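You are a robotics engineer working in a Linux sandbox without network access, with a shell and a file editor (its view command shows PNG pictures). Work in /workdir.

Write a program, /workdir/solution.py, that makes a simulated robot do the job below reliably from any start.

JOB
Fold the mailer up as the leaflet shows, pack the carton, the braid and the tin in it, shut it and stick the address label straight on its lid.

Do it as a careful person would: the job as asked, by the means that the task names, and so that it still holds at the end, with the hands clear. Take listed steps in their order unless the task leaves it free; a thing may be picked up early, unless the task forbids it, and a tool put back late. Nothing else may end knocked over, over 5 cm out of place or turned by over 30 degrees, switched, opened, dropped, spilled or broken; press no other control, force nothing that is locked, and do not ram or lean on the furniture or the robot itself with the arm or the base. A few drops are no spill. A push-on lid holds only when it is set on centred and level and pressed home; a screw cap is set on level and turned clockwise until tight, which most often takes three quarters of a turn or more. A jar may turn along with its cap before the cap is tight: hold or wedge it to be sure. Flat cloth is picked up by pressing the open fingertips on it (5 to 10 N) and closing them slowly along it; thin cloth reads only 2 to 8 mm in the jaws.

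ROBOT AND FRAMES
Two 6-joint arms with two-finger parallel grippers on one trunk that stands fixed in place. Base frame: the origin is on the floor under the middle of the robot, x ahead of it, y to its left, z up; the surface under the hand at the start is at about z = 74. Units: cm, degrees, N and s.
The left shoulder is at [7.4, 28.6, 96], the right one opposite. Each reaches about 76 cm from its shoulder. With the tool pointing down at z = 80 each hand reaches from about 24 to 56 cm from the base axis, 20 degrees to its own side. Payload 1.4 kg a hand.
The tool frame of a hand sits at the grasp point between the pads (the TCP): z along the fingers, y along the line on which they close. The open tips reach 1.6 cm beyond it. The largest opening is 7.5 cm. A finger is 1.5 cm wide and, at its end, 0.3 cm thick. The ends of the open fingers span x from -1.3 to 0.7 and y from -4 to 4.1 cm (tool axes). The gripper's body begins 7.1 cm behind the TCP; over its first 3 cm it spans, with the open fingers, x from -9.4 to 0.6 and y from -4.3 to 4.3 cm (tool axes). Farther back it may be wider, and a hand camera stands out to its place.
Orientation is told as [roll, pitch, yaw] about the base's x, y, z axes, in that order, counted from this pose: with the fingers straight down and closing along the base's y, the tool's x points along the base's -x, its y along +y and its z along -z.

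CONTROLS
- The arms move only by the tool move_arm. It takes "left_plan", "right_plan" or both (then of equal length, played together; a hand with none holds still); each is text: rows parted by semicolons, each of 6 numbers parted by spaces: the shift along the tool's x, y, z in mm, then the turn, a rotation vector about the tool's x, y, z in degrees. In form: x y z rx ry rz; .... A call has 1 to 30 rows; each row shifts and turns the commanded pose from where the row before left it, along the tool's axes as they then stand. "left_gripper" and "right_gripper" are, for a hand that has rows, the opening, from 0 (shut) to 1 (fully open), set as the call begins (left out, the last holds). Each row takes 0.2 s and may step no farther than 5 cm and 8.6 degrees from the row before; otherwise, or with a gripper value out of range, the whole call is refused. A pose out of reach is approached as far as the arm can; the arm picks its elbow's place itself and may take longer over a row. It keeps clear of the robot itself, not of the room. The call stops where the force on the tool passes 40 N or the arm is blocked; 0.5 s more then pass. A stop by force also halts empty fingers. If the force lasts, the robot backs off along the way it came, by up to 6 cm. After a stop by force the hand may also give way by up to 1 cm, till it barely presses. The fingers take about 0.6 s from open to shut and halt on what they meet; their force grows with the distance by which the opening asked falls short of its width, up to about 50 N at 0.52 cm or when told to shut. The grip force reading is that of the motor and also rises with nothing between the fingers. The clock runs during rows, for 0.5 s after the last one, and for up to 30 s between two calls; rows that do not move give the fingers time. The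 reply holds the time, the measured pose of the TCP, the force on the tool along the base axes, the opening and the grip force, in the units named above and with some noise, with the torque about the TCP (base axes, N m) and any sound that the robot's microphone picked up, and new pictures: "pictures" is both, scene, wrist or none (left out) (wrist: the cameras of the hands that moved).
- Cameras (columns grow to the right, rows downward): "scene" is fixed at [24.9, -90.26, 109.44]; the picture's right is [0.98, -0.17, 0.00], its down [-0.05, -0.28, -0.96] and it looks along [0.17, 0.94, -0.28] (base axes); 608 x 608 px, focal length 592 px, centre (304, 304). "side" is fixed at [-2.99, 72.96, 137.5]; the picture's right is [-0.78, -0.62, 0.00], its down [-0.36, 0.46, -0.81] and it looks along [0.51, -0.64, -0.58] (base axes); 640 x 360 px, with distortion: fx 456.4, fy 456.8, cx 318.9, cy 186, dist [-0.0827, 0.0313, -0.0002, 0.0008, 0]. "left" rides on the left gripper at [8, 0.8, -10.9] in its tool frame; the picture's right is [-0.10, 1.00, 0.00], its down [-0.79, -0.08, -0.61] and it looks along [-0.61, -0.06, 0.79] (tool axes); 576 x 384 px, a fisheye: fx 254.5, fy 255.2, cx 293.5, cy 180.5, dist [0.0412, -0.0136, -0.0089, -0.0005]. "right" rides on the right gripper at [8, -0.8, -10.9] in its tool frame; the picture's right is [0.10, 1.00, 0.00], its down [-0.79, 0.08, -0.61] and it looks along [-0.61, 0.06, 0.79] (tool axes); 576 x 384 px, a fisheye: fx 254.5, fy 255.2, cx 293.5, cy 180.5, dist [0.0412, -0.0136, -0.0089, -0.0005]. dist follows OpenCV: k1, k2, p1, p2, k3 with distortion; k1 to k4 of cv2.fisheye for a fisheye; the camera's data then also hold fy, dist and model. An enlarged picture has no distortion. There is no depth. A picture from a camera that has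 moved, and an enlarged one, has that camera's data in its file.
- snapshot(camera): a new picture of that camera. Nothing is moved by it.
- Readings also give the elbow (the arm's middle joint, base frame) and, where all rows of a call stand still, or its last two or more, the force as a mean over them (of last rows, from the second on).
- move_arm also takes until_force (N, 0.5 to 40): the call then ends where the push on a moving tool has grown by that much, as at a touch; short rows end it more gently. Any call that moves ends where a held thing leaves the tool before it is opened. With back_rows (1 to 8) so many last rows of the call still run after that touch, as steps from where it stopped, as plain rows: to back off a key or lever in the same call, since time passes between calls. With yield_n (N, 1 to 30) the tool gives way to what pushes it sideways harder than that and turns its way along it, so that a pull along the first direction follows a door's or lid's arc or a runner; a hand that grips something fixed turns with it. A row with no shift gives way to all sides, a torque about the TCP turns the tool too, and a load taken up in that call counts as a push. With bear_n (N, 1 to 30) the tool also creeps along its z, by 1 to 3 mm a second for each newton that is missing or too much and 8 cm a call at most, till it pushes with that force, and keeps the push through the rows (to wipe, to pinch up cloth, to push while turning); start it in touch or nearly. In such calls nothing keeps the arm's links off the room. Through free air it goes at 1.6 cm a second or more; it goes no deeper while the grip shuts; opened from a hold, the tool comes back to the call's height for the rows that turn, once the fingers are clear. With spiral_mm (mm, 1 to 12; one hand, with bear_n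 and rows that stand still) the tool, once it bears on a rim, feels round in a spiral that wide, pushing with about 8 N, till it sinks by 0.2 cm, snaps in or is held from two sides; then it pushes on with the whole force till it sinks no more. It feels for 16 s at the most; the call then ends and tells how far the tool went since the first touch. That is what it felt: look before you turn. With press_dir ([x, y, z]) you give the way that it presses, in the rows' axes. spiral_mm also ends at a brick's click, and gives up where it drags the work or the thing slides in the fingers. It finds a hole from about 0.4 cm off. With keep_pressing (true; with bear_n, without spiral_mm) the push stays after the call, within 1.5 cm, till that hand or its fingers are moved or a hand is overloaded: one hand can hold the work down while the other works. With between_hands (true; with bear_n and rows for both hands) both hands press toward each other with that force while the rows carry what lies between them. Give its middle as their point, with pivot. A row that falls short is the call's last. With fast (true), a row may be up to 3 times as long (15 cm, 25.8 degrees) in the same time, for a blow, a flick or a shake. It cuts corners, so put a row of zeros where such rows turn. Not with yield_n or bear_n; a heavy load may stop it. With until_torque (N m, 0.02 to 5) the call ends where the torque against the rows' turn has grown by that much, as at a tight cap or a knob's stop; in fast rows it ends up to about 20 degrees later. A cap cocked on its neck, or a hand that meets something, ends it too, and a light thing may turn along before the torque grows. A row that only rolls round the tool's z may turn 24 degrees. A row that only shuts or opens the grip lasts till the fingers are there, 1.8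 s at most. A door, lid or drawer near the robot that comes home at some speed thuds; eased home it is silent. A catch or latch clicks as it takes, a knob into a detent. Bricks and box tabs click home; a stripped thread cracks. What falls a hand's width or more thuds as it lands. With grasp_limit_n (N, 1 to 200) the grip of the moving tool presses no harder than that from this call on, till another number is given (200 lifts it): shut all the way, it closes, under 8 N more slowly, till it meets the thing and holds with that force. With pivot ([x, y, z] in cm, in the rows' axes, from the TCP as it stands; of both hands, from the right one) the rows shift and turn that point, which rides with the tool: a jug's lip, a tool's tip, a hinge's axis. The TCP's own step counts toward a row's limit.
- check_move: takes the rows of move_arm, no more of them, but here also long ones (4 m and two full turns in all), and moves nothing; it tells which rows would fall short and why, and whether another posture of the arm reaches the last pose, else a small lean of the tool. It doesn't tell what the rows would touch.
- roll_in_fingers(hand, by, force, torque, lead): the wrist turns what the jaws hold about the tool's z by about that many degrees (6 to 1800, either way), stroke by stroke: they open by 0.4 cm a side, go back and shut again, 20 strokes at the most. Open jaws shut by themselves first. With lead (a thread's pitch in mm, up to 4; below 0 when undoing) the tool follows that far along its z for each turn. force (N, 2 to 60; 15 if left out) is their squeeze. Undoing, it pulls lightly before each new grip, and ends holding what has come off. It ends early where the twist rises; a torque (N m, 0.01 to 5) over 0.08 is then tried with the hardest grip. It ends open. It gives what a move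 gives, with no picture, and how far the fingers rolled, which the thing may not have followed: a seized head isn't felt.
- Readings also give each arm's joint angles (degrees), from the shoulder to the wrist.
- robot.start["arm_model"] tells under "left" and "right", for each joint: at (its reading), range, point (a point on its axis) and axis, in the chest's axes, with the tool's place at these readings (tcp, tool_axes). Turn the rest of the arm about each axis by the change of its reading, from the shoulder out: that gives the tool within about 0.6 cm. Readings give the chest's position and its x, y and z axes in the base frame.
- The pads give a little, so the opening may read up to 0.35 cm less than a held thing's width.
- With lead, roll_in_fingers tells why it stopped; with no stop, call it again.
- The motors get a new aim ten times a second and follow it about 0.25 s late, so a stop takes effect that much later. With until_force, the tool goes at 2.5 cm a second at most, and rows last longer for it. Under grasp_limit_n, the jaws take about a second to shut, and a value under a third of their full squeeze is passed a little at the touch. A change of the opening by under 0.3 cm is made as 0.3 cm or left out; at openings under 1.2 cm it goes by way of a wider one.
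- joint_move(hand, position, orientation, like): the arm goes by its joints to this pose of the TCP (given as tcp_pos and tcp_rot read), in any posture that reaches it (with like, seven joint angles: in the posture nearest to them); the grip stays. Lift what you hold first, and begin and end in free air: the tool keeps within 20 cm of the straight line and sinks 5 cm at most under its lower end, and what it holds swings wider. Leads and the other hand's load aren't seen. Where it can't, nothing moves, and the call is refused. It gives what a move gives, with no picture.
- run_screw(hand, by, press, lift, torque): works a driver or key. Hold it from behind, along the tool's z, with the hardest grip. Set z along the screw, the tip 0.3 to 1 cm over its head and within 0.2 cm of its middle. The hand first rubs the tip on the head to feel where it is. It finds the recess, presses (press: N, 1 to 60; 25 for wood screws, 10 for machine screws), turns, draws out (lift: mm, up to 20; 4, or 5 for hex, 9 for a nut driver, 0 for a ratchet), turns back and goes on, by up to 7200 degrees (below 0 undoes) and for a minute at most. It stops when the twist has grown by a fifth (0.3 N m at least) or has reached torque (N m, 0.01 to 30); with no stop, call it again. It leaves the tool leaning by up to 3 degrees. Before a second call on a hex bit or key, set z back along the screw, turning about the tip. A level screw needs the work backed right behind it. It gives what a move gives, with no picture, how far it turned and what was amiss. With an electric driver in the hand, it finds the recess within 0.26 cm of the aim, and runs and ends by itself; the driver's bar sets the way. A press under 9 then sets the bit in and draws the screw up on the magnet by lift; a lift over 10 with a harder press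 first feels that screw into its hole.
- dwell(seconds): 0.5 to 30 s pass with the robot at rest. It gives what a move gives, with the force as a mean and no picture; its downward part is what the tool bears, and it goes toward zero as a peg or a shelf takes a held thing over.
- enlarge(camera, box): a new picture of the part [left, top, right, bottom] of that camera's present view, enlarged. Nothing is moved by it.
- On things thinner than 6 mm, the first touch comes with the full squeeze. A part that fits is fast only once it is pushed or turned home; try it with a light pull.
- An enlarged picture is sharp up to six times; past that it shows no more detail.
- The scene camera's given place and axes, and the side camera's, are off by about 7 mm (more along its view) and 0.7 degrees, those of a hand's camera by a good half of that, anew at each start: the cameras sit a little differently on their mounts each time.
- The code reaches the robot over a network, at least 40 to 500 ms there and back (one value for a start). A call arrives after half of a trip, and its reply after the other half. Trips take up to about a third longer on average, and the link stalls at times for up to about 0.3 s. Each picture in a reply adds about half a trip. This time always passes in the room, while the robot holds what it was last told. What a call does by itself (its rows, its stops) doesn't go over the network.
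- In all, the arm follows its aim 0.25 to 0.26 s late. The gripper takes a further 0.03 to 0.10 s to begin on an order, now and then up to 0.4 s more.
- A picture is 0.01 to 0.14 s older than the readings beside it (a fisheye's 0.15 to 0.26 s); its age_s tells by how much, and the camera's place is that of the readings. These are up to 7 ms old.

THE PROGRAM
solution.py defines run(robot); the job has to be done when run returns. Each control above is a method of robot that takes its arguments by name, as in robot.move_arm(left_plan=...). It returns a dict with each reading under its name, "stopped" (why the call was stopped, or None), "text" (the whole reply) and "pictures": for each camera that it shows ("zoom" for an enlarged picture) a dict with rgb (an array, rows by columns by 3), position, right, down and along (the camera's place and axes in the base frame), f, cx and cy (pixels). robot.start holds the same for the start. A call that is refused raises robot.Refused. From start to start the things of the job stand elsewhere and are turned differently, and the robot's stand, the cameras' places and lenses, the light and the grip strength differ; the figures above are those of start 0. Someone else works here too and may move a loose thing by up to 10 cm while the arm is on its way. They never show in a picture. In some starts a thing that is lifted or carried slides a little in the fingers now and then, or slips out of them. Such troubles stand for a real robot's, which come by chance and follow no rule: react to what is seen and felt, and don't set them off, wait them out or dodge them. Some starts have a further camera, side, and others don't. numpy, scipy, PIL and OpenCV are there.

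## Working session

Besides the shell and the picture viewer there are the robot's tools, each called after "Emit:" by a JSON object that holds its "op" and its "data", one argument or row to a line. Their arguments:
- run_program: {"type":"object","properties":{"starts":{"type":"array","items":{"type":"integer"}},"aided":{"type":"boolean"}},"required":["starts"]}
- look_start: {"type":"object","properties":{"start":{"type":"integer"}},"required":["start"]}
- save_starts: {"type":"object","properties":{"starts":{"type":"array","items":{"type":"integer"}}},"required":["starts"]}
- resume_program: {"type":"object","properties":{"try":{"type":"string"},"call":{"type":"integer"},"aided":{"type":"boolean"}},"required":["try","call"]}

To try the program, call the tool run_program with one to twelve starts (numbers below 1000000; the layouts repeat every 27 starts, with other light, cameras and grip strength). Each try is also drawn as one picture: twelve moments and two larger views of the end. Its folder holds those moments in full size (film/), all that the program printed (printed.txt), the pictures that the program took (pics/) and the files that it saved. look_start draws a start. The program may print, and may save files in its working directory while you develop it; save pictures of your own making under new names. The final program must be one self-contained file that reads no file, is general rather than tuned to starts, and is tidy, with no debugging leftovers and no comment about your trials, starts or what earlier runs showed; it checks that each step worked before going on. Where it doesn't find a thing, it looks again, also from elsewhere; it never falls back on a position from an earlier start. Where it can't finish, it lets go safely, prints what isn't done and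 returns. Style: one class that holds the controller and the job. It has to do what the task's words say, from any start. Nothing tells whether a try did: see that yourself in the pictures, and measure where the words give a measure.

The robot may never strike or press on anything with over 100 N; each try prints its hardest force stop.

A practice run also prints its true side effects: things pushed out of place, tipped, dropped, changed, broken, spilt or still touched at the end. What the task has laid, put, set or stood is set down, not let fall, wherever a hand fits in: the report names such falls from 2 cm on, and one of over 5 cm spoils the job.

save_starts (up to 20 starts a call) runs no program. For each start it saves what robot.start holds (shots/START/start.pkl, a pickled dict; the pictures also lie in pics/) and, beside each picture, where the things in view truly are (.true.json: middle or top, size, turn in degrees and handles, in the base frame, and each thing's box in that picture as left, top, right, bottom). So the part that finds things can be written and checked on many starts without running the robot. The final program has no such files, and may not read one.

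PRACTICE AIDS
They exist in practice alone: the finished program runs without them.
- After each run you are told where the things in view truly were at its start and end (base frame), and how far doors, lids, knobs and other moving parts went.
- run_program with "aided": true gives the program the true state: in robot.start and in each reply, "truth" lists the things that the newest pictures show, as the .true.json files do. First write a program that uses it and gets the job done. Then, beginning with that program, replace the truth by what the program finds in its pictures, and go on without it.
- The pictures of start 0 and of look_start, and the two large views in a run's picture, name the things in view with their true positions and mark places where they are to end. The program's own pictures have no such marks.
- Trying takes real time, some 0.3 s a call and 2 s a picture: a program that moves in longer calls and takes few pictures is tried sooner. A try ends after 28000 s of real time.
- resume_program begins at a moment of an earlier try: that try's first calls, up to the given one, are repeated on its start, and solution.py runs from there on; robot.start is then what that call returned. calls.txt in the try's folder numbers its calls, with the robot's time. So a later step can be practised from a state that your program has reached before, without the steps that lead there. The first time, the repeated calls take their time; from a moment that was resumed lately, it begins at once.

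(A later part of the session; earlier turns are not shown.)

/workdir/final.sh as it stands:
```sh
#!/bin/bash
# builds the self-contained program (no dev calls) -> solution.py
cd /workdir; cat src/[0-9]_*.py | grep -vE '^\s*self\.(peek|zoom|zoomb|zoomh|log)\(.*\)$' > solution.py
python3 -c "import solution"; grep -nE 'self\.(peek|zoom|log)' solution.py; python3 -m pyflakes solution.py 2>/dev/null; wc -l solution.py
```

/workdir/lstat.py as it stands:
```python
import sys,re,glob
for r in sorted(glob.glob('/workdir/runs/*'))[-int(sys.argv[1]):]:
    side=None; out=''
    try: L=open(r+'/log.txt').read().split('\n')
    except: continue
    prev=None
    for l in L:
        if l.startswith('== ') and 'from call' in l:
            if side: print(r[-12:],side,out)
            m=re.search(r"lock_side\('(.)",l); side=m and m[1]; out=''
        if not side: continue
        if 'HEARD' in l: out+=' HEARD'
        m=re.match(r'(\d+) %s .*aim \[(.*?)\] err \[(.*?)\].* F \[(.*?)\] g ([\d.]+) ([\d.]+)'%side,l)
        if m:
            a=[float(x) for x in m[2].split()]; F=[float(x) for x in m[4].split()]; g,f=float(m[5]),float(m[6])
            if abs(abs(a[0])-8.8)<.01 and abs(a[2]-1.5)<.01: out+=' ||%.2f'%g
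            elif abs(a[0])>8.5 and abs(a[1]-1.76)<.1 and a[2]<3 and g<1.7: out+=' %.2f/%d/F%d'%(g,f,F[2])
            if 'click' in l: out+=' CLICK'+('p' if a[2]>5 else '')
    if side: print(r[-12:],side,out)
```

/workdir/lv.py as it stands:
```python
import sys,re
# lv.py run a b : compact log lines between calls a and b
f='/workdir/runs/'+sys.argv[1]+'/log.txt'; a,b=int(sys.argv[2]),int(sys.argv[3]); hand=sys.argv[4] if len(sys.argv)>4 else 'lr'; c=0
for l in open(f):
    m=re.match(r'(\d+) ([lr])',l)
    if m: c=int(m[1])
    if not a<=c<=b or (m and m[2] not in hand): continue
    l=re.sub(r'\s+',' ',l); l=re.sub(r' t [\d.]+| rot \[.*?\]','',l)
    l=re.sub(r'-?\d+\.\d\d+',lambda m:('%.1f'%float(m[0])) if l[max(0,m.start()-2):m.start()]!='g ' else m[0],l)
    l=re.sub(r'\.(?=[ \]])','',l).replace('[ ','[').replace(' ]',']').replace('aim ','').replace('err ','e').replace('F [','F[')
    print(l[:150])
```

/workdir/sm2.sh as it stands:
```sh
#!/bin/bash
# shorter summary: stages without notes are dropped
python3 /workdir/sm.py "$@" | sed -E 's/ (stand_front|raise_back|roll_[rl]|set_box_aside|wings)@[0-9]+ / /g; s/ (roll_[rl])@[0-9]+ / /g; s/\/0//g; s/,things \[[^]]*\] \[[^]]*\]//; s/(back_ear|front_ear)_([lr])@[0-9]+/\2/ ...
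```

Emit:
{"op": "run_program", "data": {
  "starts": [1046,1048,1049,1050,1051,1052],
  "aided": true
}}

```text
start 1046: the program ran to its end; ended at 699 s after 408 calls; force stops 0; side effects: none; picture: runs/124_start1046/film.png
truly, at the start (base frame, cm): mailer middle [46.2, 2.9, 74.1], turned -68.0 degrees; carton middle [39.8, -34.9, 75.2], turned -91.0 degrees; mailer inside top [46.5, 3.1, 74.3], turned -68.0 degrees; braid middle [48.0, -35.5, 75.2], turned -98.0 degrees; tin middle [56.3, -36.0, 75.2], turned -86.0 degrees; address label middle [50.5, 42.4, 81.5], turned -123.0 degrees; mailer left front ear middle [33.9, 10.2, 74.1], turned to -0.0 degrees (shut 90.0, open 0.0); mailer front wall middle [38.0, -0.3, 74.1], turned to -0.0 degrees (shut 90.0, open 0.0); mailer right front ear middle [42.3, -10.8, 74.1], turned to -0.0 degrees (shut 90.0, open 0.0); mailer left outer wall middle [41.3, 15.0, 74.1], turned to -0.0 degrees (shut 90.0, open 0.0); mailer left wall top middle [39.8, 18.7, 74.1], turned to 0.0 degrees (shut 90.0, open 0.0); mailer left inner wall middle [38.3, 22.3, 74.1], turned to 0.0 degrees (shut 90.0, open 0.0); mailer right outer wall middle [51.0, -9.1, 74.1], turned to -0.0 degrees (shut 90.0, open 0.0); mailer right wall top middle [52.5, -12.8, 74.1], turned to 0.0 degrees (shut 90.0, open 0.0); mailer right inner wall middle [54.0, -16.4, 74.1], turned to 0.0 degrees (shut 90.0, open 0.0); mailer left back ear middle [50.0, 16.6, 74.1], turned to 0.0 degrees (shut 90.0, open 0.0)
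truly, at the end (base frame, cm): mailer middle [44.8, 2.1, 74.1], turned -102.0 degrees; mailer inside top [45.2, 2.1, 74.3], turned -102.0 degrees; braid middle [44.8, -1.1, 75.1], turned -12.0 degrees; tin middle [46.0, 4.6, 76.7], turned -89.0 degrees; address label middle [44.6, 0.2, 81.4], turned -102.0 degrees; mailer right wall top middle [42.9, -6.7, 81.5], turned to 86.4 degrees (shut 90.0, open 0.0); mailer right front ear middle [40.1, -6.1, 77.7], turned to 89.7 degrees (shut 90.0, open 0.0); mailer right lid wing middle [43.5, -5.3, 78.6], turned to 102.8 degrees (shut 90.0, open 0.0); mailer right outer wall middle [42.9, -7.0, 77.8], turned to 89.6 degrees (shut 90.0, open 0.0); mailer right inner wall middle [43.0, -6.3, 77.9], turned to 93.0 degrees (shut 90.0, open 0.0); mailer right back ear middle [45.7, -7.3, 77.6], turned to 89.5 degrees (shut 90.0, open 0.0); mailer left wall top middle [46.7, 11.0, 81.4], turned to 93.0 degrees (shut 90.0, open 0.0); mailer lid middle [44.9, 2.1, 81.2], turned to 91.5 degrees (shut 90.0, open 0.0); mailer left outer wall middle [46.8, 11.3, 77.8], turned to 89.6 degrees (shut 90.0, open 0.0); mailer left front ear middle [43.9, 11.5, 77.7], turned to 89.7 degrees (shut 90.0, open 0.0); mailer left inner wall middle [46.6, 10.6, 77.9], turned to 86.4 degrees (shut 90.0, open 0.0)
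truly, parts that move: mailer left front ear turns from 90 (shut) to 0 (open) degrees: -0 at the start, -40.6 to 172 on the way, 89.7 at the end; mailer front wall turns from 90 (shut) to 0 (open) degrees: -0 at the start, -0.1 to 150.1 on the way, 89.3 at the end; mailer right front ear turns from 90 (shut) to 0 (open) degrees: -0 at the start, -40.6 to 172 on the way, 89.7 at the end; mailer left outer wall turns from 90 (shut) to 0 (open) degrees: -0 at the start, -0 to 90.4 on the way, 89.6 at the end; mailer left wall top turns from 90 (shut) to 0 (open) degrees: 0 at the start, 0 to 99.3 on the way, 93 at the end; mailer left inner wall turns from 90 (shut) to 0 (open) degrees: 0 at the start, 0 to 110.6 on the way, 86.4 at the end; mailer right outer wall turns from 90 (shut) to 0 (open) degrees: -0 at the start, -0 to 90.4 on the way, 89.6 at the end; mailer right wall top turns from 90 (shut) to 0 (open) degrees: 0 at the start, 0 to 98.8 on the way, 86.4 at the end

start 1048: the program ran to its end; ended at 708 s after 396 calls; force stops 0; side effects: none; picture: runs/124_start1048/film.png
truly, at the start (base frame, cm): mailer middle [42.3, -17.4, 74.1], turned -111.0 degrees; carton middle [45.1, -43.8, 75.2], turned -108.0 degrees; mailer inside top [42.7, -17.5, 74.3], turned -111.0 degrees; braid middle [52.8, -46.7, 75.2], turned -115.0 degrees; tin middle [60.5, -49.7, 75.2], turned -103.0 degrees; address label middle [44.3, 24.7, 81.5], turned -58.0 degrees; mailer left front ear middle [38.4, -3.7, 74.1], turned to -0.0 degrees (shut 90.0, open 0.0); mailer front wall middle [34.2, -14.2, 74.1], turned to -0.0 degrees (shut 90.0, open 0.0); mailer left outer wall middle [47.1, -5.3, 74.1], turned to -0.0 degrees (shut 90.0, open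 0.0); mailer left wall top middle [48.6, -1.6, 74.1], turned to 0.0 degrees (shut 90.0, open 0.0); mailer left inner wall middle [50.0, 2.0, 74.1], turned to 0.0 degrees (shut 90.0, open 0.0); mailer right front ear middle [30.2, -24.7, 74.1], turned to -0.0 degrees (shut 90.0, open 0.0); mailer left back ear middle [54.5, -10.1, 74.1], turned to 0.0 degrees (shut 90.0, open 0.0); mailer right inner wall middle [34.7, -36.8, 74.1], turned to 0.0 degrees (shut 90.0, open 0.0); mailer back wall middle [50.6, -20.6, 74.1], turned to -0.0 degrees (shut 90.0, open 0.0); mailer right outer wall middle [37.6, -29.5, 74.1], turned to -0.0 degrees (shut 90.0, open 0.0)
truly, at the end (base frame, cm): mailer middle [40.5, -9.7, 74.1], turned -99.0 degrees; carton middle [41.8, -7.2, 75.1], turned -10.0 degrees; mailer inside top [40.9, -9.8, 74.3], turned -99.0 degrees; braid middle [40.7, -12.9, 75.1], turned 171.0 degrees; tin middle [41.7, -6.9, 76.7], turned -82.0 degrees; address label middle [40.5, -11.5, 81.4], turned -99.0 degrees; mailer right wall top middle [39.0, -18.6, 81.4], turned to 91.5 degrees (shut 90.0, open 0.0); mailer right front ear middle [36.2, -18.1, 77.7], turned to 89.5 degrees (shut 90.0, open 0.0); mailer right lid wing middle [39.5, -17.3, 78.6], turned to 103.0 degrees (shut 90.0, open 0.0); mailer right outer wall middle [39.0, -19.0, 77.8], turned to 89.6 degrees (shut 90.0, open 0.0); mailer right inner wall middle [39.1, -18.3, 77.9], turned to 87.9 degrees (shut 90.0, open 0.0); mailer right back ear middle [41.8, -19.1, 77.6], turned to 89.5 degrees (shut 90.0, open 0.0); mailer left wall top middle [42.0, -0.8, 81.5], turned to 87.6 degrees (shut 90.0, open 0.0); mailer lid middle [40.5, -9.7, 81.2], turned to 91.5 degrees (shut 90.0, open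 0.0); mailer left outer wall middle [42.0, -0.5, 77.8], turned to 89.6 degrees (shut 90.0, open 0.0); mailer left front ear middle [39.1, -0.4, 77.7], turned to 89.5 degrees (shut 90.0, open 0.0)
truly, parts that move: mailer left front ear turns from 90 (shut) to 0 (open) degrees: -0 at the start, -29 to 172 on the way, 89.5 at the end; mailer front wall turns from 90 (shut) to 0 (open) degrees: -0 at the start, -0 to 147.5 on the way, 89.3 at the end; mailer left outer wall turns from 90 (shut) to 0 (open) degrees: -0 at the start, -0 to 90.4 on the way, 89.6 at the end; mailer left wall top turns from 90 (shut) to 0 (open) degrees: 0 at the start, 0 to 99.3 on the way, 87.6 at the end; mailer left inner wall turns from 90 (shut) to 0 (open) degrees: 0 at the start, 0 to 108.7 on the way, 91.8 at the end; mailer right front ear turns from 90 (shut) to 0 (open) degrees: -0 at the start, -29 to 172 on the way, 89.5 at the end; mailer left back ear turns from 90 (shut) to 0 (open) degrees: 0 at the start, 0 to 172 on the way, 89.5 at the end; mailer right inner wall turns from 90 (shut) to 0 (open) degrees: 0 at the start, 0 to 110.1 on the way, 87.9 at the end

start 1049: the program ran to its end; ended at 739 s after 418 calls; force stops 0; side effects: none; picture: runs/124_start1049/film.png
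truly, at the start (base frame, cm): mailer middle [45.7, 10.2, 74.1], turned -104.0 degrees; carton middle [40.5, -25.7, 75.2], turned -84.0 degrees; mailer inside top [46.1, 10.1, 74.3], turned -104.0 degrees; braid middle [48.7, -25.2, 75.2], turned -91.0 degrees; tin middle [57.0, -24.7, 75.2], turned -79.0 degrees; address label middle [52.2, 45.5, 81.5], turned -80.0 degrees; mailer front wall middle [37.2, 12.3, 74.1], turned to -0.0 degrees (shut 90.0, open 0.0); mailer right inner wall middle [40.7, -10.1, 74.1], turned to 0.0 degrees (shut 90.0, open 0.0); mailer right front ear middle [34.6, 1.3, 74.1], turned to -0.0 degrees (shut 90.0, open 0.0); mailer right wall top middle [41.6, -6.3, 74.1], turned to 0.0 degrees (shut 90.0, open 0.0); mailer left front ear middle [40.1, 23.2, 74.1], turned to -0.0 degrees (shut 90.0, open 0.0); order tray middle [48.7, -25.2, 74.6], turned -87.0 degrees; mailer right outer wall middle [42.6, -2.5, 74.1], turned to -0.0 degrees (shut 90.0, open 0.0); mailer left outer wall middle [48.9, 22.8, 74.1], turned to -0.0 degrees (shut 90.0, open 0.0); mailer right back ear middle [51.4, -2.9, 74.1], turned to 0.0 degrees (shut 90.0, open 0.0); mailer left wall top middle [49.9, 26.6, 74.1], turned to 0.0 degrees (shut 90.0, open 0.0)
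truly, at the end (base frame, cm): mailer middle [42.3, 8.0, 74.1], turned -85.0 degrees; carton middle [42.6, 10.7, 75.1], turned 6.0 degrees; mailer inside top [42.7, 8.0, 74.3], turned -85.0 degrees; braid middle [43.3, 4.9, 75.1], turned -175.0 degrees; tin middle [42.6, 10.5, 76.7], turned -84.0 degrees; address label middle [42.5, 5.8, 81.4], turned -85.0 degrees; mailer right wall top middle [43.1, -1.0, 81.4], turned to 92.6 degrees (shut 90.0, open 0.0); mailer right front ear middle [40.2, -1.3, 77.7], turned to 89.8 degrees (shut 90.0, open 0.0); mailer right outer wall middle [43.1, -1.4, 77.8], turned to 89.6 degrees (shut 90.0, open 0.0); mailer right lid wing middle [43.2, 0.4, 78.6], turned to 102.9 degrees (shut 90.0, open 0.0); mailer right inner wall middle [43.1, -0.6, 77.9], turned to 86.9 degrees (shut 90.0, open 0.0); mailer right back ear middle [45.9, -0.8, 77.6], turned to 89.5 degrees (shut 90.0, open 0.0); mailer left wall top middle [41.5, 16.9, 81.4], turned to 93.3 degrees (shut 90.0, open 0.0); mailer lid middle [42.3, 8.0, 81.2], turned to 91.5 degrees (shut 90.0, open 0.0); mailer left outer wall middle [41.5, 17.3, 77.8], turned to 89.6 degrees (shut 90.0, open 0.0); mailer left front ear middle [38.6, 16.7, 77.7], turned to 89.5 degrees (shut 90.0, open 0.0)
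truly, parts that move: mailer front wall turns from 90 (shut) to 0 (open) degrees: -0 at the start, -0.1 to 149.2 on the way, 89.3 at the end; mailer right inner wall turns from 90 (shut) to 0 (open) degrees: 0 at the start, 0 to 110 on the way, 86.9 at the end; mailer right front ear turns from 90 (shut) to 0 (open) degrees: -0 at the start, -36.5 to 172 on the way, 89.8 at the end; mailer right wall top turns from 90 (shut) to 0 (open) degrees: 0 at the start, 0 to 94.9 on the way, 92.6 at the end; mailer left front ear turns from 90 (shut) to 0 (open) degrees: -0 at the start, -36.5 to 172 on the way, 89.5 at the end; mailer right outer wall turns from 90 (shut) to 0 (open) degrees: -0 at the start, -0.1 to 90.4 on the way, 89.6 at the end; mailer left outer wall turns from 90 (shut) to 0 (open) degrees: -0 at the start, -0 to 90.4 on the way, 89.6 at the end; mailer right back ear turns from 90 (shut) to 0 (open) degrees: 0 at the start, 0 to 172 on the way, 89.5 at the end

start 1050: the program ran to its end; ended at 740 s after 398 calls; force stops 0; side effects: none; picture: runs/124_start1050/film.png
truly, at the start (base frame, cm): mailer middle [42.9, 9.5, 74.1], turned -86.0 degrees; carton middle [51.8, -27.9, 75.2], turned 109.0 degrees; mailer inside top [43.3, 9.6, 74.3], turned -86.0 degrees; braid middle [43.9, -30.1, 75.2], turned 102.0 degrees; tin middle [36.0, -32.4, 75.2], turned 114.0 degrees; address label middle [46.8, 40.7, 81.5], turned -106.0 degrees; mailer left inner wall middle [41.6, 30.4, 74.1], turned to 0.0 degrees (shut 90.0, open 0.0); label feeder middle [50.7, 39.6, 77.7], turned -106.0 degrees; mailer left wall top middle [41.8, 26.5, 74.1], turned to 0.0 degrees (shut 90.0, open 0.0); order tray middle [43.9, -30.1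, 74.6], turned 106.0 degrees; mailer left front ear middle [33.6, 20.3, 74.1], turned to -0.0 degrees (shut 90.0, open 0.0); mailer left outer wall middle [42.1, 22.5, 74.1], turned to -0.0 degrees (shut 90.0, open 0.0); mailer left back ear middle [50.8, 21.3, 74.1], turned to 0.0 degrees (shut 90.0, open 0.0); mailer front wall middle [34.1, 9.0, 74.1], turned to 0.0 degrees (shut 90.0, open 0.0)
truly, at the end (base frame, cm): mailer middle [42.5, 2.7, 74.1], turned -87.0 degrees; carton middle [43.0, 5.5, 75.1], turned -177.0 degrees; mailer inside top [42.9, 2.7, 74.3], turned -87.0 degrees; braid middle [43.2, -0.3, 75.1], turned -177.0 degrees; tin middle [42.5, 5.5, 76.7], turned 146.0 degrees; address label middle [42.7, 0.7, 81.4], turned -88.0 degrees; mailer right wall top middle [42.9, -6.4, 81.4], turned to 92.6 degrees (shut 90.0, open 0.0); mailer right front ear middle [40.0, -6.5, 77.7], turned to 89.5 degrees (shut 90.0, open 0.0); mailer right lid wing middle [43.1, -4.9, 78.6], turned to 103.0 degrees (shut 90.0, open 0.0); mailer right outer wall middle [42.9, -6.7, 77.8], turned to 89.6 degrees (shut 90.0, open 0.0); mailer right inner wall middle [42.9, -6.0, 77.9], turned to 86.8 degrees (shut 90.0, open 0.0); mailer right back ear middle [45.7, -6.2, 77.6], turned to 89.5 degrees (shut 90.0, open 0.0); mailer left wall top middle [42.1, 11.7, 81.4], turned to 93.1 degrees (shut 90.0, open 0.0); mailer lid middle [42.5, 2.7, 81.2], turned to 91.5 degrees (shut 90.0, open 0.0); mailer left outer wall middle [42.1, 12.0, 77.8], turned to 89.6 degrees (shut 90.0, open 0.0); mailer left front ear middle [39.2, 11.5, 77.7], turned to 89.5 degrees (shut 90.0, open 0.0)
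truly, parts that move: mailer left inner wall turns from 90 (shut) to 0 (open) degrees: 0 at the start, 0 to 110.2 on the way, 86.3 at the end; mailer left wall top turns from 90 (shut) to 0 (open) degrees: 0 at the start, 0 to 99 on the way, 93.1 at the end; mailer left front ear turns from 90 (shut) to 0 (open) degrees: -0 at the start, -39.8 to 172 on the way, 89.5 at the end; mailer left outer wall turns from 90 (shut) to 0 (open) degrees: -0 at the start, -0 to 90.4 on the way, 89.6 at the end; mailer left back ear turns from 90 (shut) to 0 (open) degrees: 0 at the start, 0 to 172 on the way, 89.5 at the end; mailer front wall turns from 90 (shut) to 0 (open) degrees: 0 at the start, 0 to 149.9 on the way, 89.3 at the end; mailer right inner wall turns from 90 (shut) to 0 (open) degrees: 0 at the start, 0 to 110.3 on the way, 86.8 at the end; mailer right wall top turns from 90 (shut) to 0 (open) degrees: 0 at the start, 0 to 98.8 on the way, 92.6 at the end

start 1051: the program ran to its end; ended at 690 s after 405 calls; force stops 0; side effects: none; picture: runs/124_start1051/film.png
truly, at the start (base frame, cm): mailer middle [41.9, 16.8, 74.1], turned -74.0 degrees; carton middle [36.7, -24.4, 75.2], turned -113.0 degrees; mailer inside top [42.3, 17.0, 74.3], turned -74.0 degrees; braid middle [44.1, -28.0, 75.2], turned -120.0 degrees; tin middle [51.5, -31.6, 75.2], turned -108.0 degrees; address label middle [48.4, 45.2, 81.5], turned -73.0 degrees; mailer left inner wall middle [36.1, 36.9, 74.1], turned to 0.0 degrees (shut 90.0, open 0.0); mailer left wall top middle [37.2, 33.2, 74.1], turned to 0.0 degrees (shut 90.0, open 0.0); mailer right front ear middle [36.8, 3.6, 74.1], turned to -0.0 degrees (shut 90.0, open 0.0); mailer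 left outer wall middle [38.3, 29.3, 74.1], turned to -0.0 degrees (shut 90.0, open 0.0); mailer left front ear middle [30.5, 25.3, 74.1], turned to -0.0 degrees (shut 90.0, open 0.0); label feeder middle [52.3, 46.4, 77.7], turned -73.0 degrees; mailer right inner wall middle [47.7, -3.2, 74.1], turned to 0.0 degrees (shut 90.0, open 0.0); mailer right wall top middle [46.7, 0.5, 74.1], turned to 0.0 degrees (shut 90.0, open 0.0); mailer right outer wall middle [45.5, 4.4, 74.1], turned to -0.0 degrees (shut 90.0, open 0.0); mailer front wall middle [33.5, 14.4, 74.1], turned to -0.0 degrees (shut 90.0, open 0.0)
truly, at the end (base frame, cm): mailer middle [42.1, 6.0, 74.1], turned -84.0 degrees; carton middle [42.3, 8.9, 75.1], turned -174.0 degrees; mailer inside top [42.5, 6.0, 74.3], turned -84.0 degrees; braid middle [42.9, 3.1, 75.1], turned -174.0 degrees; tin middle [42.7, 8.9, 76.7], turned -112.0 degrees; address label middle [42.5, 4.1, 81.4], turned -84.0 degrees; mailer right wall top middle [43.1, -3.0, 81.4], turned to 92.8 degrees (shut 90.0, open 0.0); mailer right lid wing middle [43.2, -1.6, 78.6], turned to 102.9 degrees (shut 90.0, open 0.0); mailer right outer wall middle [43.1, -3.3, 77.8], turned to 89.6 degrees (shut 90.0, open 0.0); mailer right front ear middle [40.2, -3.3, 77.7], turned to 89.7 degrees (shut 90.0, open 0.0); mailer right inner wall middle [43.1, -2.6, 77.9], turned to 86.6 degrees (shut 90.0, open 0.0); mailer right back ear middle [45.9, -2.7, 77.6], turned to 89.5 degrees (shut 90.0, open 0.0); mailer left wall top middle [41.2, 14.9, 81.5], turned to 87.4 degrees (shut 90.0, open 0.0); mailer lid middle [42.2, 6.0, 81.2], turned to 91.5 degrees (shut 90.0, open 0.0); mailer left outer wall middle [41.1, 15.2, 77.8],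 turned to 89.6 degrees (shut 90.0, open 0.0); mailer left front ear middle [38.3, 14.6, 77.7], turned to 89.8 degrees (shut 90.0, open 0.0)
truly, parts that move: mailer left inner wall turns from 90 (shut) to 0 (open) degrees: 0 at the start, 0 to 110.5 on the way, 92 at the end; mailer left wall top turns from 90 (shut) to 0 (open) degrees: 0 at the start, 0 to 99.1 on the way, 87.4 at the end; mailer right front ear turns from 90 (shut) to 0 (open) degrees: -0 at the start, -39.8 to 172 on the way, 89.7 at the end; mailer left outer wall turns from 90 (shut) to 0 (open) degrees: -0 at the start, -0 to 90.4 on the way, 89.6 at the end; mailer left front ear turns from 90 (shut) to 0 (open) degrees: -0 at the start, -39.8 to 172 on the way, 89.8 at the end; mailer right inner wall turns from 90 (shut) to 0 (open) degrees: 0 at the start, -0.1 to 109.7 on the way, 86.6 at the end; mailer right wall top turns from 90 (shut) to 0 (open) degrees: 0 at the start, 0 to 99 on the way, 92.8 at the end; mailer right outer wall turns from 90 (shut) to 0 (open) degrees: -0 at the start, -0.1 to 90.4 on the way, 89.6 at the end

start 1052: the program ran to its end; ended at 748 s after 402 calls; force stops 0; side effects: none; picture: runs/124_start1052/film.png
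truly, at the start (base frame, cm): mailer middle [34.0, -6.8, 74.1], turned -52.0 degrees; carton middle [30.6, -41.6, 75.2], turned -94.0 degrees; mailer inside top [34.3, -6.5, 74.3], turned -52.0 degrees; braid middle [38.7, -42.7, 75.2], turned -101.0 degrees; tin middle [47.0, -43.7, 75.2], turned -89.0 degrees; address label middle [38.8, 35.2, 81.5], turned -108.0 degrees; mailer left outer wall middle [26.0, 3.4, 74.1], turned to -0.0 degrees (shut 90.0, open 0.0); mailer left wall top middle [23.5, 6.6, 74.1], turned to 0.0 degrees (shut 90.0, open 0.0); mailer left front ear middle [20.2, -3.3, 74.1], turned to -0.0 degrees (shut 90.0, open 0.0); mailer left back ear middle [33.8, 7.4, 74.1], turned to 0.0 degrees (shut 90.0, open 0.0); mailer left inner wall middle [21.1, 9.6, 74.1], turned to 0.0 degrees (shut 90.0, open 0.0); mailer front wall middle [27.1, -12.2, 74.1], turned to 0.0 degrees (shut 90.0, open 0.0); mailer back wall middle [40.9, -1.3, 74.1], turned to -0.0 degrees (shut 90.0, open 0.0); mailer left lid wing middle [40.9, 12.5, 74.1], turned to 0.0 degrees (shut 90.0, open 0.0); mailer lid middle [47.7, 4.0, 74.1], turned to -0.0 degrees (shut 90.0, open 0.0); mailer right front ear middle [34.2, -21.0, 74.1], turned to -0.0 degrees (shut 90.0, open 0.0)
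truly, at the end (base frame, cm): mailer middle [43.4, -6.0, 74.1], turned -109.0 degrees; carton middle [44.9, -3.6, 75.1], turned -19.0 degrees; mailer inside top [43.8, -6.1, 74.3], turned -109.0 degrees; braid middle [42.9, -9.4, 75.1], turned -18.0 degrees; tin middle [44.3, -3.7, 76.7], turned -79.0 degrees; address label middle [42.6, -7.8, 81.4], turned -108.0 degrees; mailer right wall top middle [40.5, -14.5, 81.5], turned to 87.7 degrees (shut 90.0, open 0.0); mailer right front ear middle [37.8, -13.6, 77.7], turned to 89.9 degrees (shut 90.0, open 0.0); mailer right lid wing middle [41.2, -13.3, 78.6], turned to 103.0 degrees (shut 90.0, open 0.0); mailer right outer wall middle [40.4, -14.8, 77.8], turned to 89.6 degrees (shut 90.0, open 0.0); mailer right inner wall middle [40.7, -14.2, 77.9], turned to 91.8 degrees (shut 90.0, open 0.0); mailer right back ear middle [43.2, -15.4, 77.6], turned to 89.5 degrees (shut 90.0, open 0.0); mailer left wall top middle [46.3, 2.6, 81.4], turned to 93.5 degrees (shut 90.0, open 0.0); mailer lid middle [43.5, -6.0, 81.2], turned to 91.5 degrees (shut 90.0, open 0.0); mailer left outer wall middle [46.4, 2.9, 77.8], turned to 89.7 degrees (shut 90.0, open 0.0); mailer left front ear middle [43.5, 3.5, 77.7], turned to 89.9 degrees (shut 90.0, open 0.0)
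truly, parts that move: mailer left outer wall turns from 90 (shut) to 0 (open) degrees: -0 at the start, -0 to 90.4 on the way, 89.7 at the end; mailer left wall top turns from 90 (shut) to 0 (open) degrees: 0 at the start, 0 to 99.1 on the way, 93.5 at the end; mailer left front ear turns from 90 (shut) to 0 (open) degrees: -0 at the start, -27.9 to 172 on the way, 89.9 at the end; mailer left back ear turns from 90 (shut) to 0 (open) degrees: 0 at the start, 0 to 172 on the way, 89.5 at the end; mailer left inner wall turns from 90 (shut) to 0 (open) degrees: 0 at the start, 0 to 110.3 on the way, 85.9 at the end; mailer front wall turns from 90 (shut) to 0 (open) degrees: 0 at the start, 0 to 146.8 on the way, 89.3 at the end; mailer back wall turns from 90 (shut) to 0 (open) degrees: -0 at the start, -0 to 91.1 on the way, 91 at the end; mailer left lid wing turns from 90 (shut) to 0 (open) degrees: 0 at the start, -0.2 to 172 on the way, 103.1 at the end
```

```bash
cd /workdir && ./final.sh; ./sm2.sh 6; sed -i 's/abs(a\[0\])>8.9 and abs(a\[1\]-1.76)<.05 and a\[2\]<3/abs(a[0])>8.5 and abs(a[1]-1.76)<.1 and a[2]<3/; s/g<1.85/g<1.7/' lstat.py; python3 lstat.py 6
```

```text
1900 solution.py
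# 124_start1046 CAL6/1.7,edge 33 square_up@11:(39 0 -90 0),CAL2/1.6,CAL8/2.0 r:bite True,91/91 l:bite True,89/90 stand_front@83:bite True,150,90 l:pinch 0.59,91/93 r:pinch 0.58,93/93 raise_back@140:33,61,88 lock_r@173:99,69,click change_hands@196:(38.5 0 -90 0) lock_l@215:99,69,click pack@239:box [ 39.   2. -92.],c6,c9,c8,IN(-3.0 0.9 -0 0.9),b8,b9(-0.1),b8(-0.1),IN(3.0 0.7 1 0.8),t9,t9(0.1),t6(-0.0),IN(-3.1 0.7 0.9) make_room_for_lid@307:box [ 42.   2. -92.] fold_tuck@337:tuck102/108,tuck102/108 shut_lid@345:lid91/61 stick_label@361:L10,L10,plan(1.2 0 45 1),L10,L10,held(0.3 0.7 0.98),stuck(0.2 0.93) END 408 real 875
  off [0.  0.  0.1]
# 124_start1048 edge 28 square_up@11:(39 -5 -90 0) r:bite True,89/91 l:bite True,89/91 stand_front@84:bite True,148,88 l:pinch 0.59,92/94 r:pinch 0.59,101/95 raise_back@140:32,66,87 lock_r@173:99,71,click change_hands@197:(38 -3 -80 0) lock_l@216:99,71,click pack@236:box [ 38.46  -3.6  -81.15],c9,c9,c8,IN(-3.1 1.1 -1 0.9),b8,b9(-0.2),b8,IN(2.9 1.0 0 0.8),t9,t9(-0.1),t8,IN(-3.7 1.1 0.9) make_room_for_lid@304:box [  39.  -10. -104.] fold_tuck@334:tuck102/108,tuck102/108 shut_lid@342:lid87/60 stick_label@358:L10,L10,plan(-0.5 0 45 -1),held(-0.4 -0.3 1.00),stuck(-0.0 1.00) END 396 real 890
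  off [-0.1 -0.1 -0.1]
# 124_start1049 edge 33 square_up@11:(39 11 -90 0) r:bite True,90/91 l:bite True,88/91 stand_front@83:bite False,31,149,89 l:pinch 0.59,83/94 r:pinch 0.62,94/95 raise_back@145:30,60,87 lock_r@178:91,70,click change_hands@204:(38.5 0 -90 0) lock_l@223:99,70,click pack@248:box [ 45.  12. -84.],c8,c9,c8,IN(-3.1 0.7 1 0.9),b8,b9(-0.0),b8,IN(2.9 0.9 -6 0.7),t9,t9,t8,IN(-3.9 1.2 0.9) make_room_for_lid@316:box [ 43.5   8.  -84. ] fold_tuck@346:tuck110/108,tuck110/108 shut_lid@354:lid91/60 stick_label@371:L10,L10,plan(0.0 0 45 -1),L10,L10,held(0.2 -0.4 0.98),stuck(1.1 0.98) END 418 real 910
  off [-0. -0.  0.]
# 124_start1050 edge 28 square_up@11:(39 3 -90 0) r:bite True,87/92 l:bite True,90/92 stand_front@83:bite True,150,90 l:pinch 0.63,93/96 r:pinch 0.59,93/94 raise_back@137:33,69,86 lock_r@170:99,70,click change_hands@194:(38.5 0 -85 0) lock_l@213:99,70,click pack@237:box [ 39.   8. -84.],c9,c9,c8,IN(-3.3 0.9 1 0.9),b8,b9,b9,IN(2.7 0.8 2 0.8),t7,t9,t8,IN(-3.5 0.5 0.9) make_room_for_lid@305:box [ 42.   2. -92.] fold_tuck@335:tuck103/108,tuck103/108 shut_lid@343:lid87/60 stick_label@360:L10,L10,plan(0.6 8 30 -1),held(-0.2 0.6 1.00),stuck(0.1 0.96) END 398 real 933
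  off [-0.1  0.   0.1]
# 124_start1051 edge 28 square_up@11:(39 12.5 -90 0) r:bite True,90/90 l:bite True,90/90 stand_front@83:bite True,150,90 l:pinch 0.61,99/94 r:pinch 0.65,93/93 raise_back@138:30,63,88 lock_r@171:99,70,click change_hands@198:(38.5 0 -90 0),TILT4,AGREE0.70,AGREE0.70 roll_l@207:TILT4,TILT3 lock_l@217:99,70,click pack@235:box [ 40.5  12.  -88. ],c7,c8,c6,IN(-3.0 0.5 1 0.9),b8,b9(-0.0),b8(0.1),IN(2.7 0.5 0 0.6),t6,t9,t7,IN(-3.2 1.1 0.8) make_room_for_lid@303:box [ 42.   6. -88.] fold_tuck@333:tuck102/108,tuck102/108 shut_lid@341:lid87/60 stick_label@358:L10,L10,plan(-0.1 0 45 -1),L10,L10,held(-0.1 0.4 1.00),stuck(0.1 0.95) END 405 real 877
  off [-0.1  0.1  0.1] change_hands(0.3 -1.0 -1.4) change_hands(0.3 -1.0 -1.4) roll_l(-0.4 -0.7 -0.1)
# 124_start1052 edge 18 square_up@11:(39 0 -90 0) r:bite True,88/92 l:bite True,89/92 stand_front@76:bite True,147,88 l:pinch 0.6,93/95 r:pinch 0.55,93/96 raise_back@133:34,69,87 lock_r@166:98,70,click change_hands@188:(38.5 -12 -90 0) lock_l@207:99,70,click pack@231:box [ 39.  -6. -88.],c9,c10,c9,IN(-2.9 0.9 1 0.9),b9,b9,b8,b9,IN(3.2 0.8 0 0.8),t9,t9,t8,IN(-2.8 0.7 0.9) make_room_for_lid@301:box [ 40.5  -6.  -96. ] fold_tuck@331:tuck110/108,tuck110/108 shut_lid@339:lid91/61 stick_label@355:L10,L10,plan(1.2 0 45 1),L10,L10,held(-0.1 0.1 0.98),stuck(0.9 1.00) END 402 real 929
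  off [-0.1  0.  -0. ]
24_start1046 r  ||0.87 0.94/29/F19 CLICK
24_start1046 l  ||0.87 0.95/27/F15 CLICK
24_start1048 r  ||0.87 0.92/36/F16 CLICK
24_start1048 l  ||0.87 CLICK
24_start1049 r  ||0.87 0.92/31/F19 CLICK
24_start1049 l  ||0.87 0.95/28/F14 CLICK
24_start1050 r  ||0.86 0.97/29/F16 CLICK
24_start1050 l  ||0.86 0.94/28/F14 CLICK
24_start1051 r  ||0.86 0.94/32/F20 CLICK
24_start1051 l  ||1.01 CLICK
24_start1052 r  ||0.88 0.95/29/F12 CLICK
24_start1052 l  ||0.88 0.97/28/F22 CLICK
```

```bash
cd /workdir && rm -rf src_124; cp -r src src_124; python3 lv.py 124_start1051 196 220 | cut -c1-150; python3 lv.py 124_start1050 194 206 | cut -c1-150
```

```text
196 r [8.8 0 7.4] e[0.3 -0.1 -0.5] F[0 -2 23] g 0.0 14.7 
== press r 22 up -0.2 felt 23 in 6 
197 r [13 -1.5 13] e[0.1 -0.1 -0] F[-4 5 -1] g 0.0 15.0 
== change_hands from call 198 real 430 
199 r [9 -1.1 11] e[0.2 -0.2 0.0] F[5 -3 -0] g 4.0 0.0 
200 r [9 0.4 3] e[0.1 0.1 0.2] F[2 -3 2] g 4.0 0.1 
201 r [9 0.4 3] e[0.3 0.1 0.2] F[2 -2 2] g 0.86 54.8 
202 l [-8.1 3.2 3.8] e[-0.1 0.3 0.0] F[-1 -0 0] g 0.22 54.8 
203 l [-14 -3 16] e[-0.1 -0.2 -0.3] F[1 -4 -1] g 3.02 0.0 
 T 204 bw=88.0 fw=88.5 rbe=89.5 rfe=89.5 riw=86.3 row=90.0 rwt=94.1 [[39.9, 13.7, 74.1], -88.0, 0] 
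== loc 0 [39.7 13.8 -87.8] {'lid': 0} 
== agree 0.9 
== goal [38.5 0 -90] [0] 
205 r [22.6 -1.8 3] e[-1.0 0.7 0.5] F[-4 2 4] g 0.86 55.1 
205 l [-0.3 -4.2 16] e[0.2 0.1 0.1] F[-2 -3 -1] g 3.02 0.0 
 T 206 bw=88.0 fw=88.5 lfe=93.6 rbe=89.4 rfe=89.4 riw=86.3 row=89.7 rwt=94.1 [[39.4, 1.6, 74.8], -90.0, 4] 
== loc 0 [39.6 0.8 -91.4] {'lid': 4} 
== agree 0.7 
== loc 0 [39.6 0.8 -91.4] {'lid': 2} 
== agree 0.7 
== job.roll_side('left') from call 207 real 456 
208 l [-26 0.4 8] e[-0.1 -0.3 0.1] F[1 -2 1] g 0.0 41.5 
208 r [10.0 -0.6 2.9] e[-0.9 0.7 0.4] F[-4 2 4] g 0.86 54.8 
209 l [-22.4 0.4 2.6] e[-0.1 -0.1 0.1] F[-2 3 -3] g 0.0 41.5 
210 l [-21.9 0.4 3.1] e[-0.0 -0.1 -0.0] F[-2 1 -2] g 0.0 41.3 
210 r [9.6 -0.6 3] e[-0.7 0.3 0.0] F[0 -0 20] g 0.86 54.9 
211 l [-18.5 0.4 9.2] e[0.0 0.1 -0.0] F[-1 -1 -4] g 0.0 42.0 
 T 212 fw=88.6 liw=8.9 low=33.8 lwt=9.7 rbe=89.5 rfe=89.5 riw=85.9 row=90.0 rwt=94.5 [[39.4, 1.3, 74.8], -90.0, 4] 
213 l [-19.6 0.4 8.1] e[0.1 0.0 0.1] F[-1 0 2] g 5.36 0.1 
214 l [-12.1 0.4 8.9] e[-0.2 0.0 0.2] F[-2 0 2] g 5.36 0.1 
215 l [-8.9 0.4 8.6] e[-0.3 0.3 0.2] F[-3 -3 2] g 5.36 0.1 
215 r [9.6 -0.6 3] e[-1.1 0.4 0.1] F[0 1 17] g 0.86 55.5 
 T 216 lbe=91.6 liw=9.4 low=90.4 lwt=56.5 rbe=89.4 rfe=89.4 riw=85.9 row=89.7 rwt=94.5 [[39.4, 1.3, 74.6], -90.0, 3] 
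== loc 0 [38.9 0.7 -90.0] {'lid': 3} 
== job.lock_side('left') from call 217 real 482 
218 l [-7.9 0.4 8.0] e[0.2 0.7 0.4] F[-3 -3 1] g 5.36 0.1 
218 r [9.5 -0.1 3] e[-0.8 0.5 0.0] F[-1 0 19] g 0.86 55.0 
219 l [-7.2 0.4 6.9] e[0.2 0.5 0.4] F[-1 -0 1] g 5.4 0.4 
219 r [9.5 -0.1 3] e[-0.7 0.5 -0.0] F[0 -5 22] g 0.86 55.1 
220 l [-7 0.4 1.6] e[0.1 0.2 0.5] F[0 0 3] g 5.4 0.4 
 T 221 lbe=91.3 lfe=93.2 liw=43.8 low=90.3 lwt=99.1 rbe=89.4 rfe=89.4 riw=85.4 row=89.7 rwt=95.0 [[39.4, 1.3, 74.4], -90.0, 2] 
195 r [9 -1.1 11] e[0.1 -0.1 0.1] F[-2 0 -0] g 3.99 0.0 
196 r [9 0.4 3] e[0.1 0.1 0.2] F[-1 -1 2] g 3.99 0.1 
197 r [9 0.4 3] e[0.1 0.1 0.1] F[1 -1 2] g 0.86 55.7 
198 l [-7.9 3.6 3.8] e[-0.3 0.3 0.1] F[-1 1 -0] g 0.21 55.9 
199 l [-14 -3 16] e[-0.1 -0.1 -0.1] F[-1 -3 -1] g 3.0 0.0 
 T 200 bw=87.6 fw=88.6 rbe=89.5 rfe=89.5 riw=87.0 row=90.0 rwt=93.4 [[39.8, 3.7, 74.1], -91.0, 0] 
== loc 0 [39.7 3.5 -90.5] {'lid': 0} 
== agree 0.9 
== goal [38.5 0 -85] [0] 
201 r [12.1 -0.2 3] e[-0.6 0.4 0.2] F[-3 1 2] g 0.86 56.3 
201 l [-10.1 -5.5 16] e[0.0 0.1 -0.2] F[-0 -0 -2] g 3.0 0.0 
 T 202 bw=87.6 fw=88.6 rbe=89.4 rfe=89.4 riw=87.0 row=89.7 rwt=93.4 [[38.7, 1.0, 74.4], -85.0, 1] 
== loc 0 [38.9 0.7 -85.2] {'lid': 2} 
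== agree 0.9 
== job.roll_side('left') from call 203 real 480 
204 l [-26 0.4 8] e[0.1 -0.1 0.0] F[2 0 2] g 0.0 42.3 
204 r [9.8 -0.2 3.0] e[-0.4 0.3 0.2] F[-3 4 -0] g 0.86 56.0 
205 l [-22.4 0.4 2.6] e[0.1 -0.0 -0.1] F[-2 -1 3] g 0.0 41.7 
206 l [-21.9 0.4 3.1] e[0.0 -0.1 -0.2] F[-2 1 -3] g 0.0 42.3 
206 r [9.3 -0.2 3] e[-0.3 -0.1 -0.1] F[-0 1 18] g 0.86 55.9 
```

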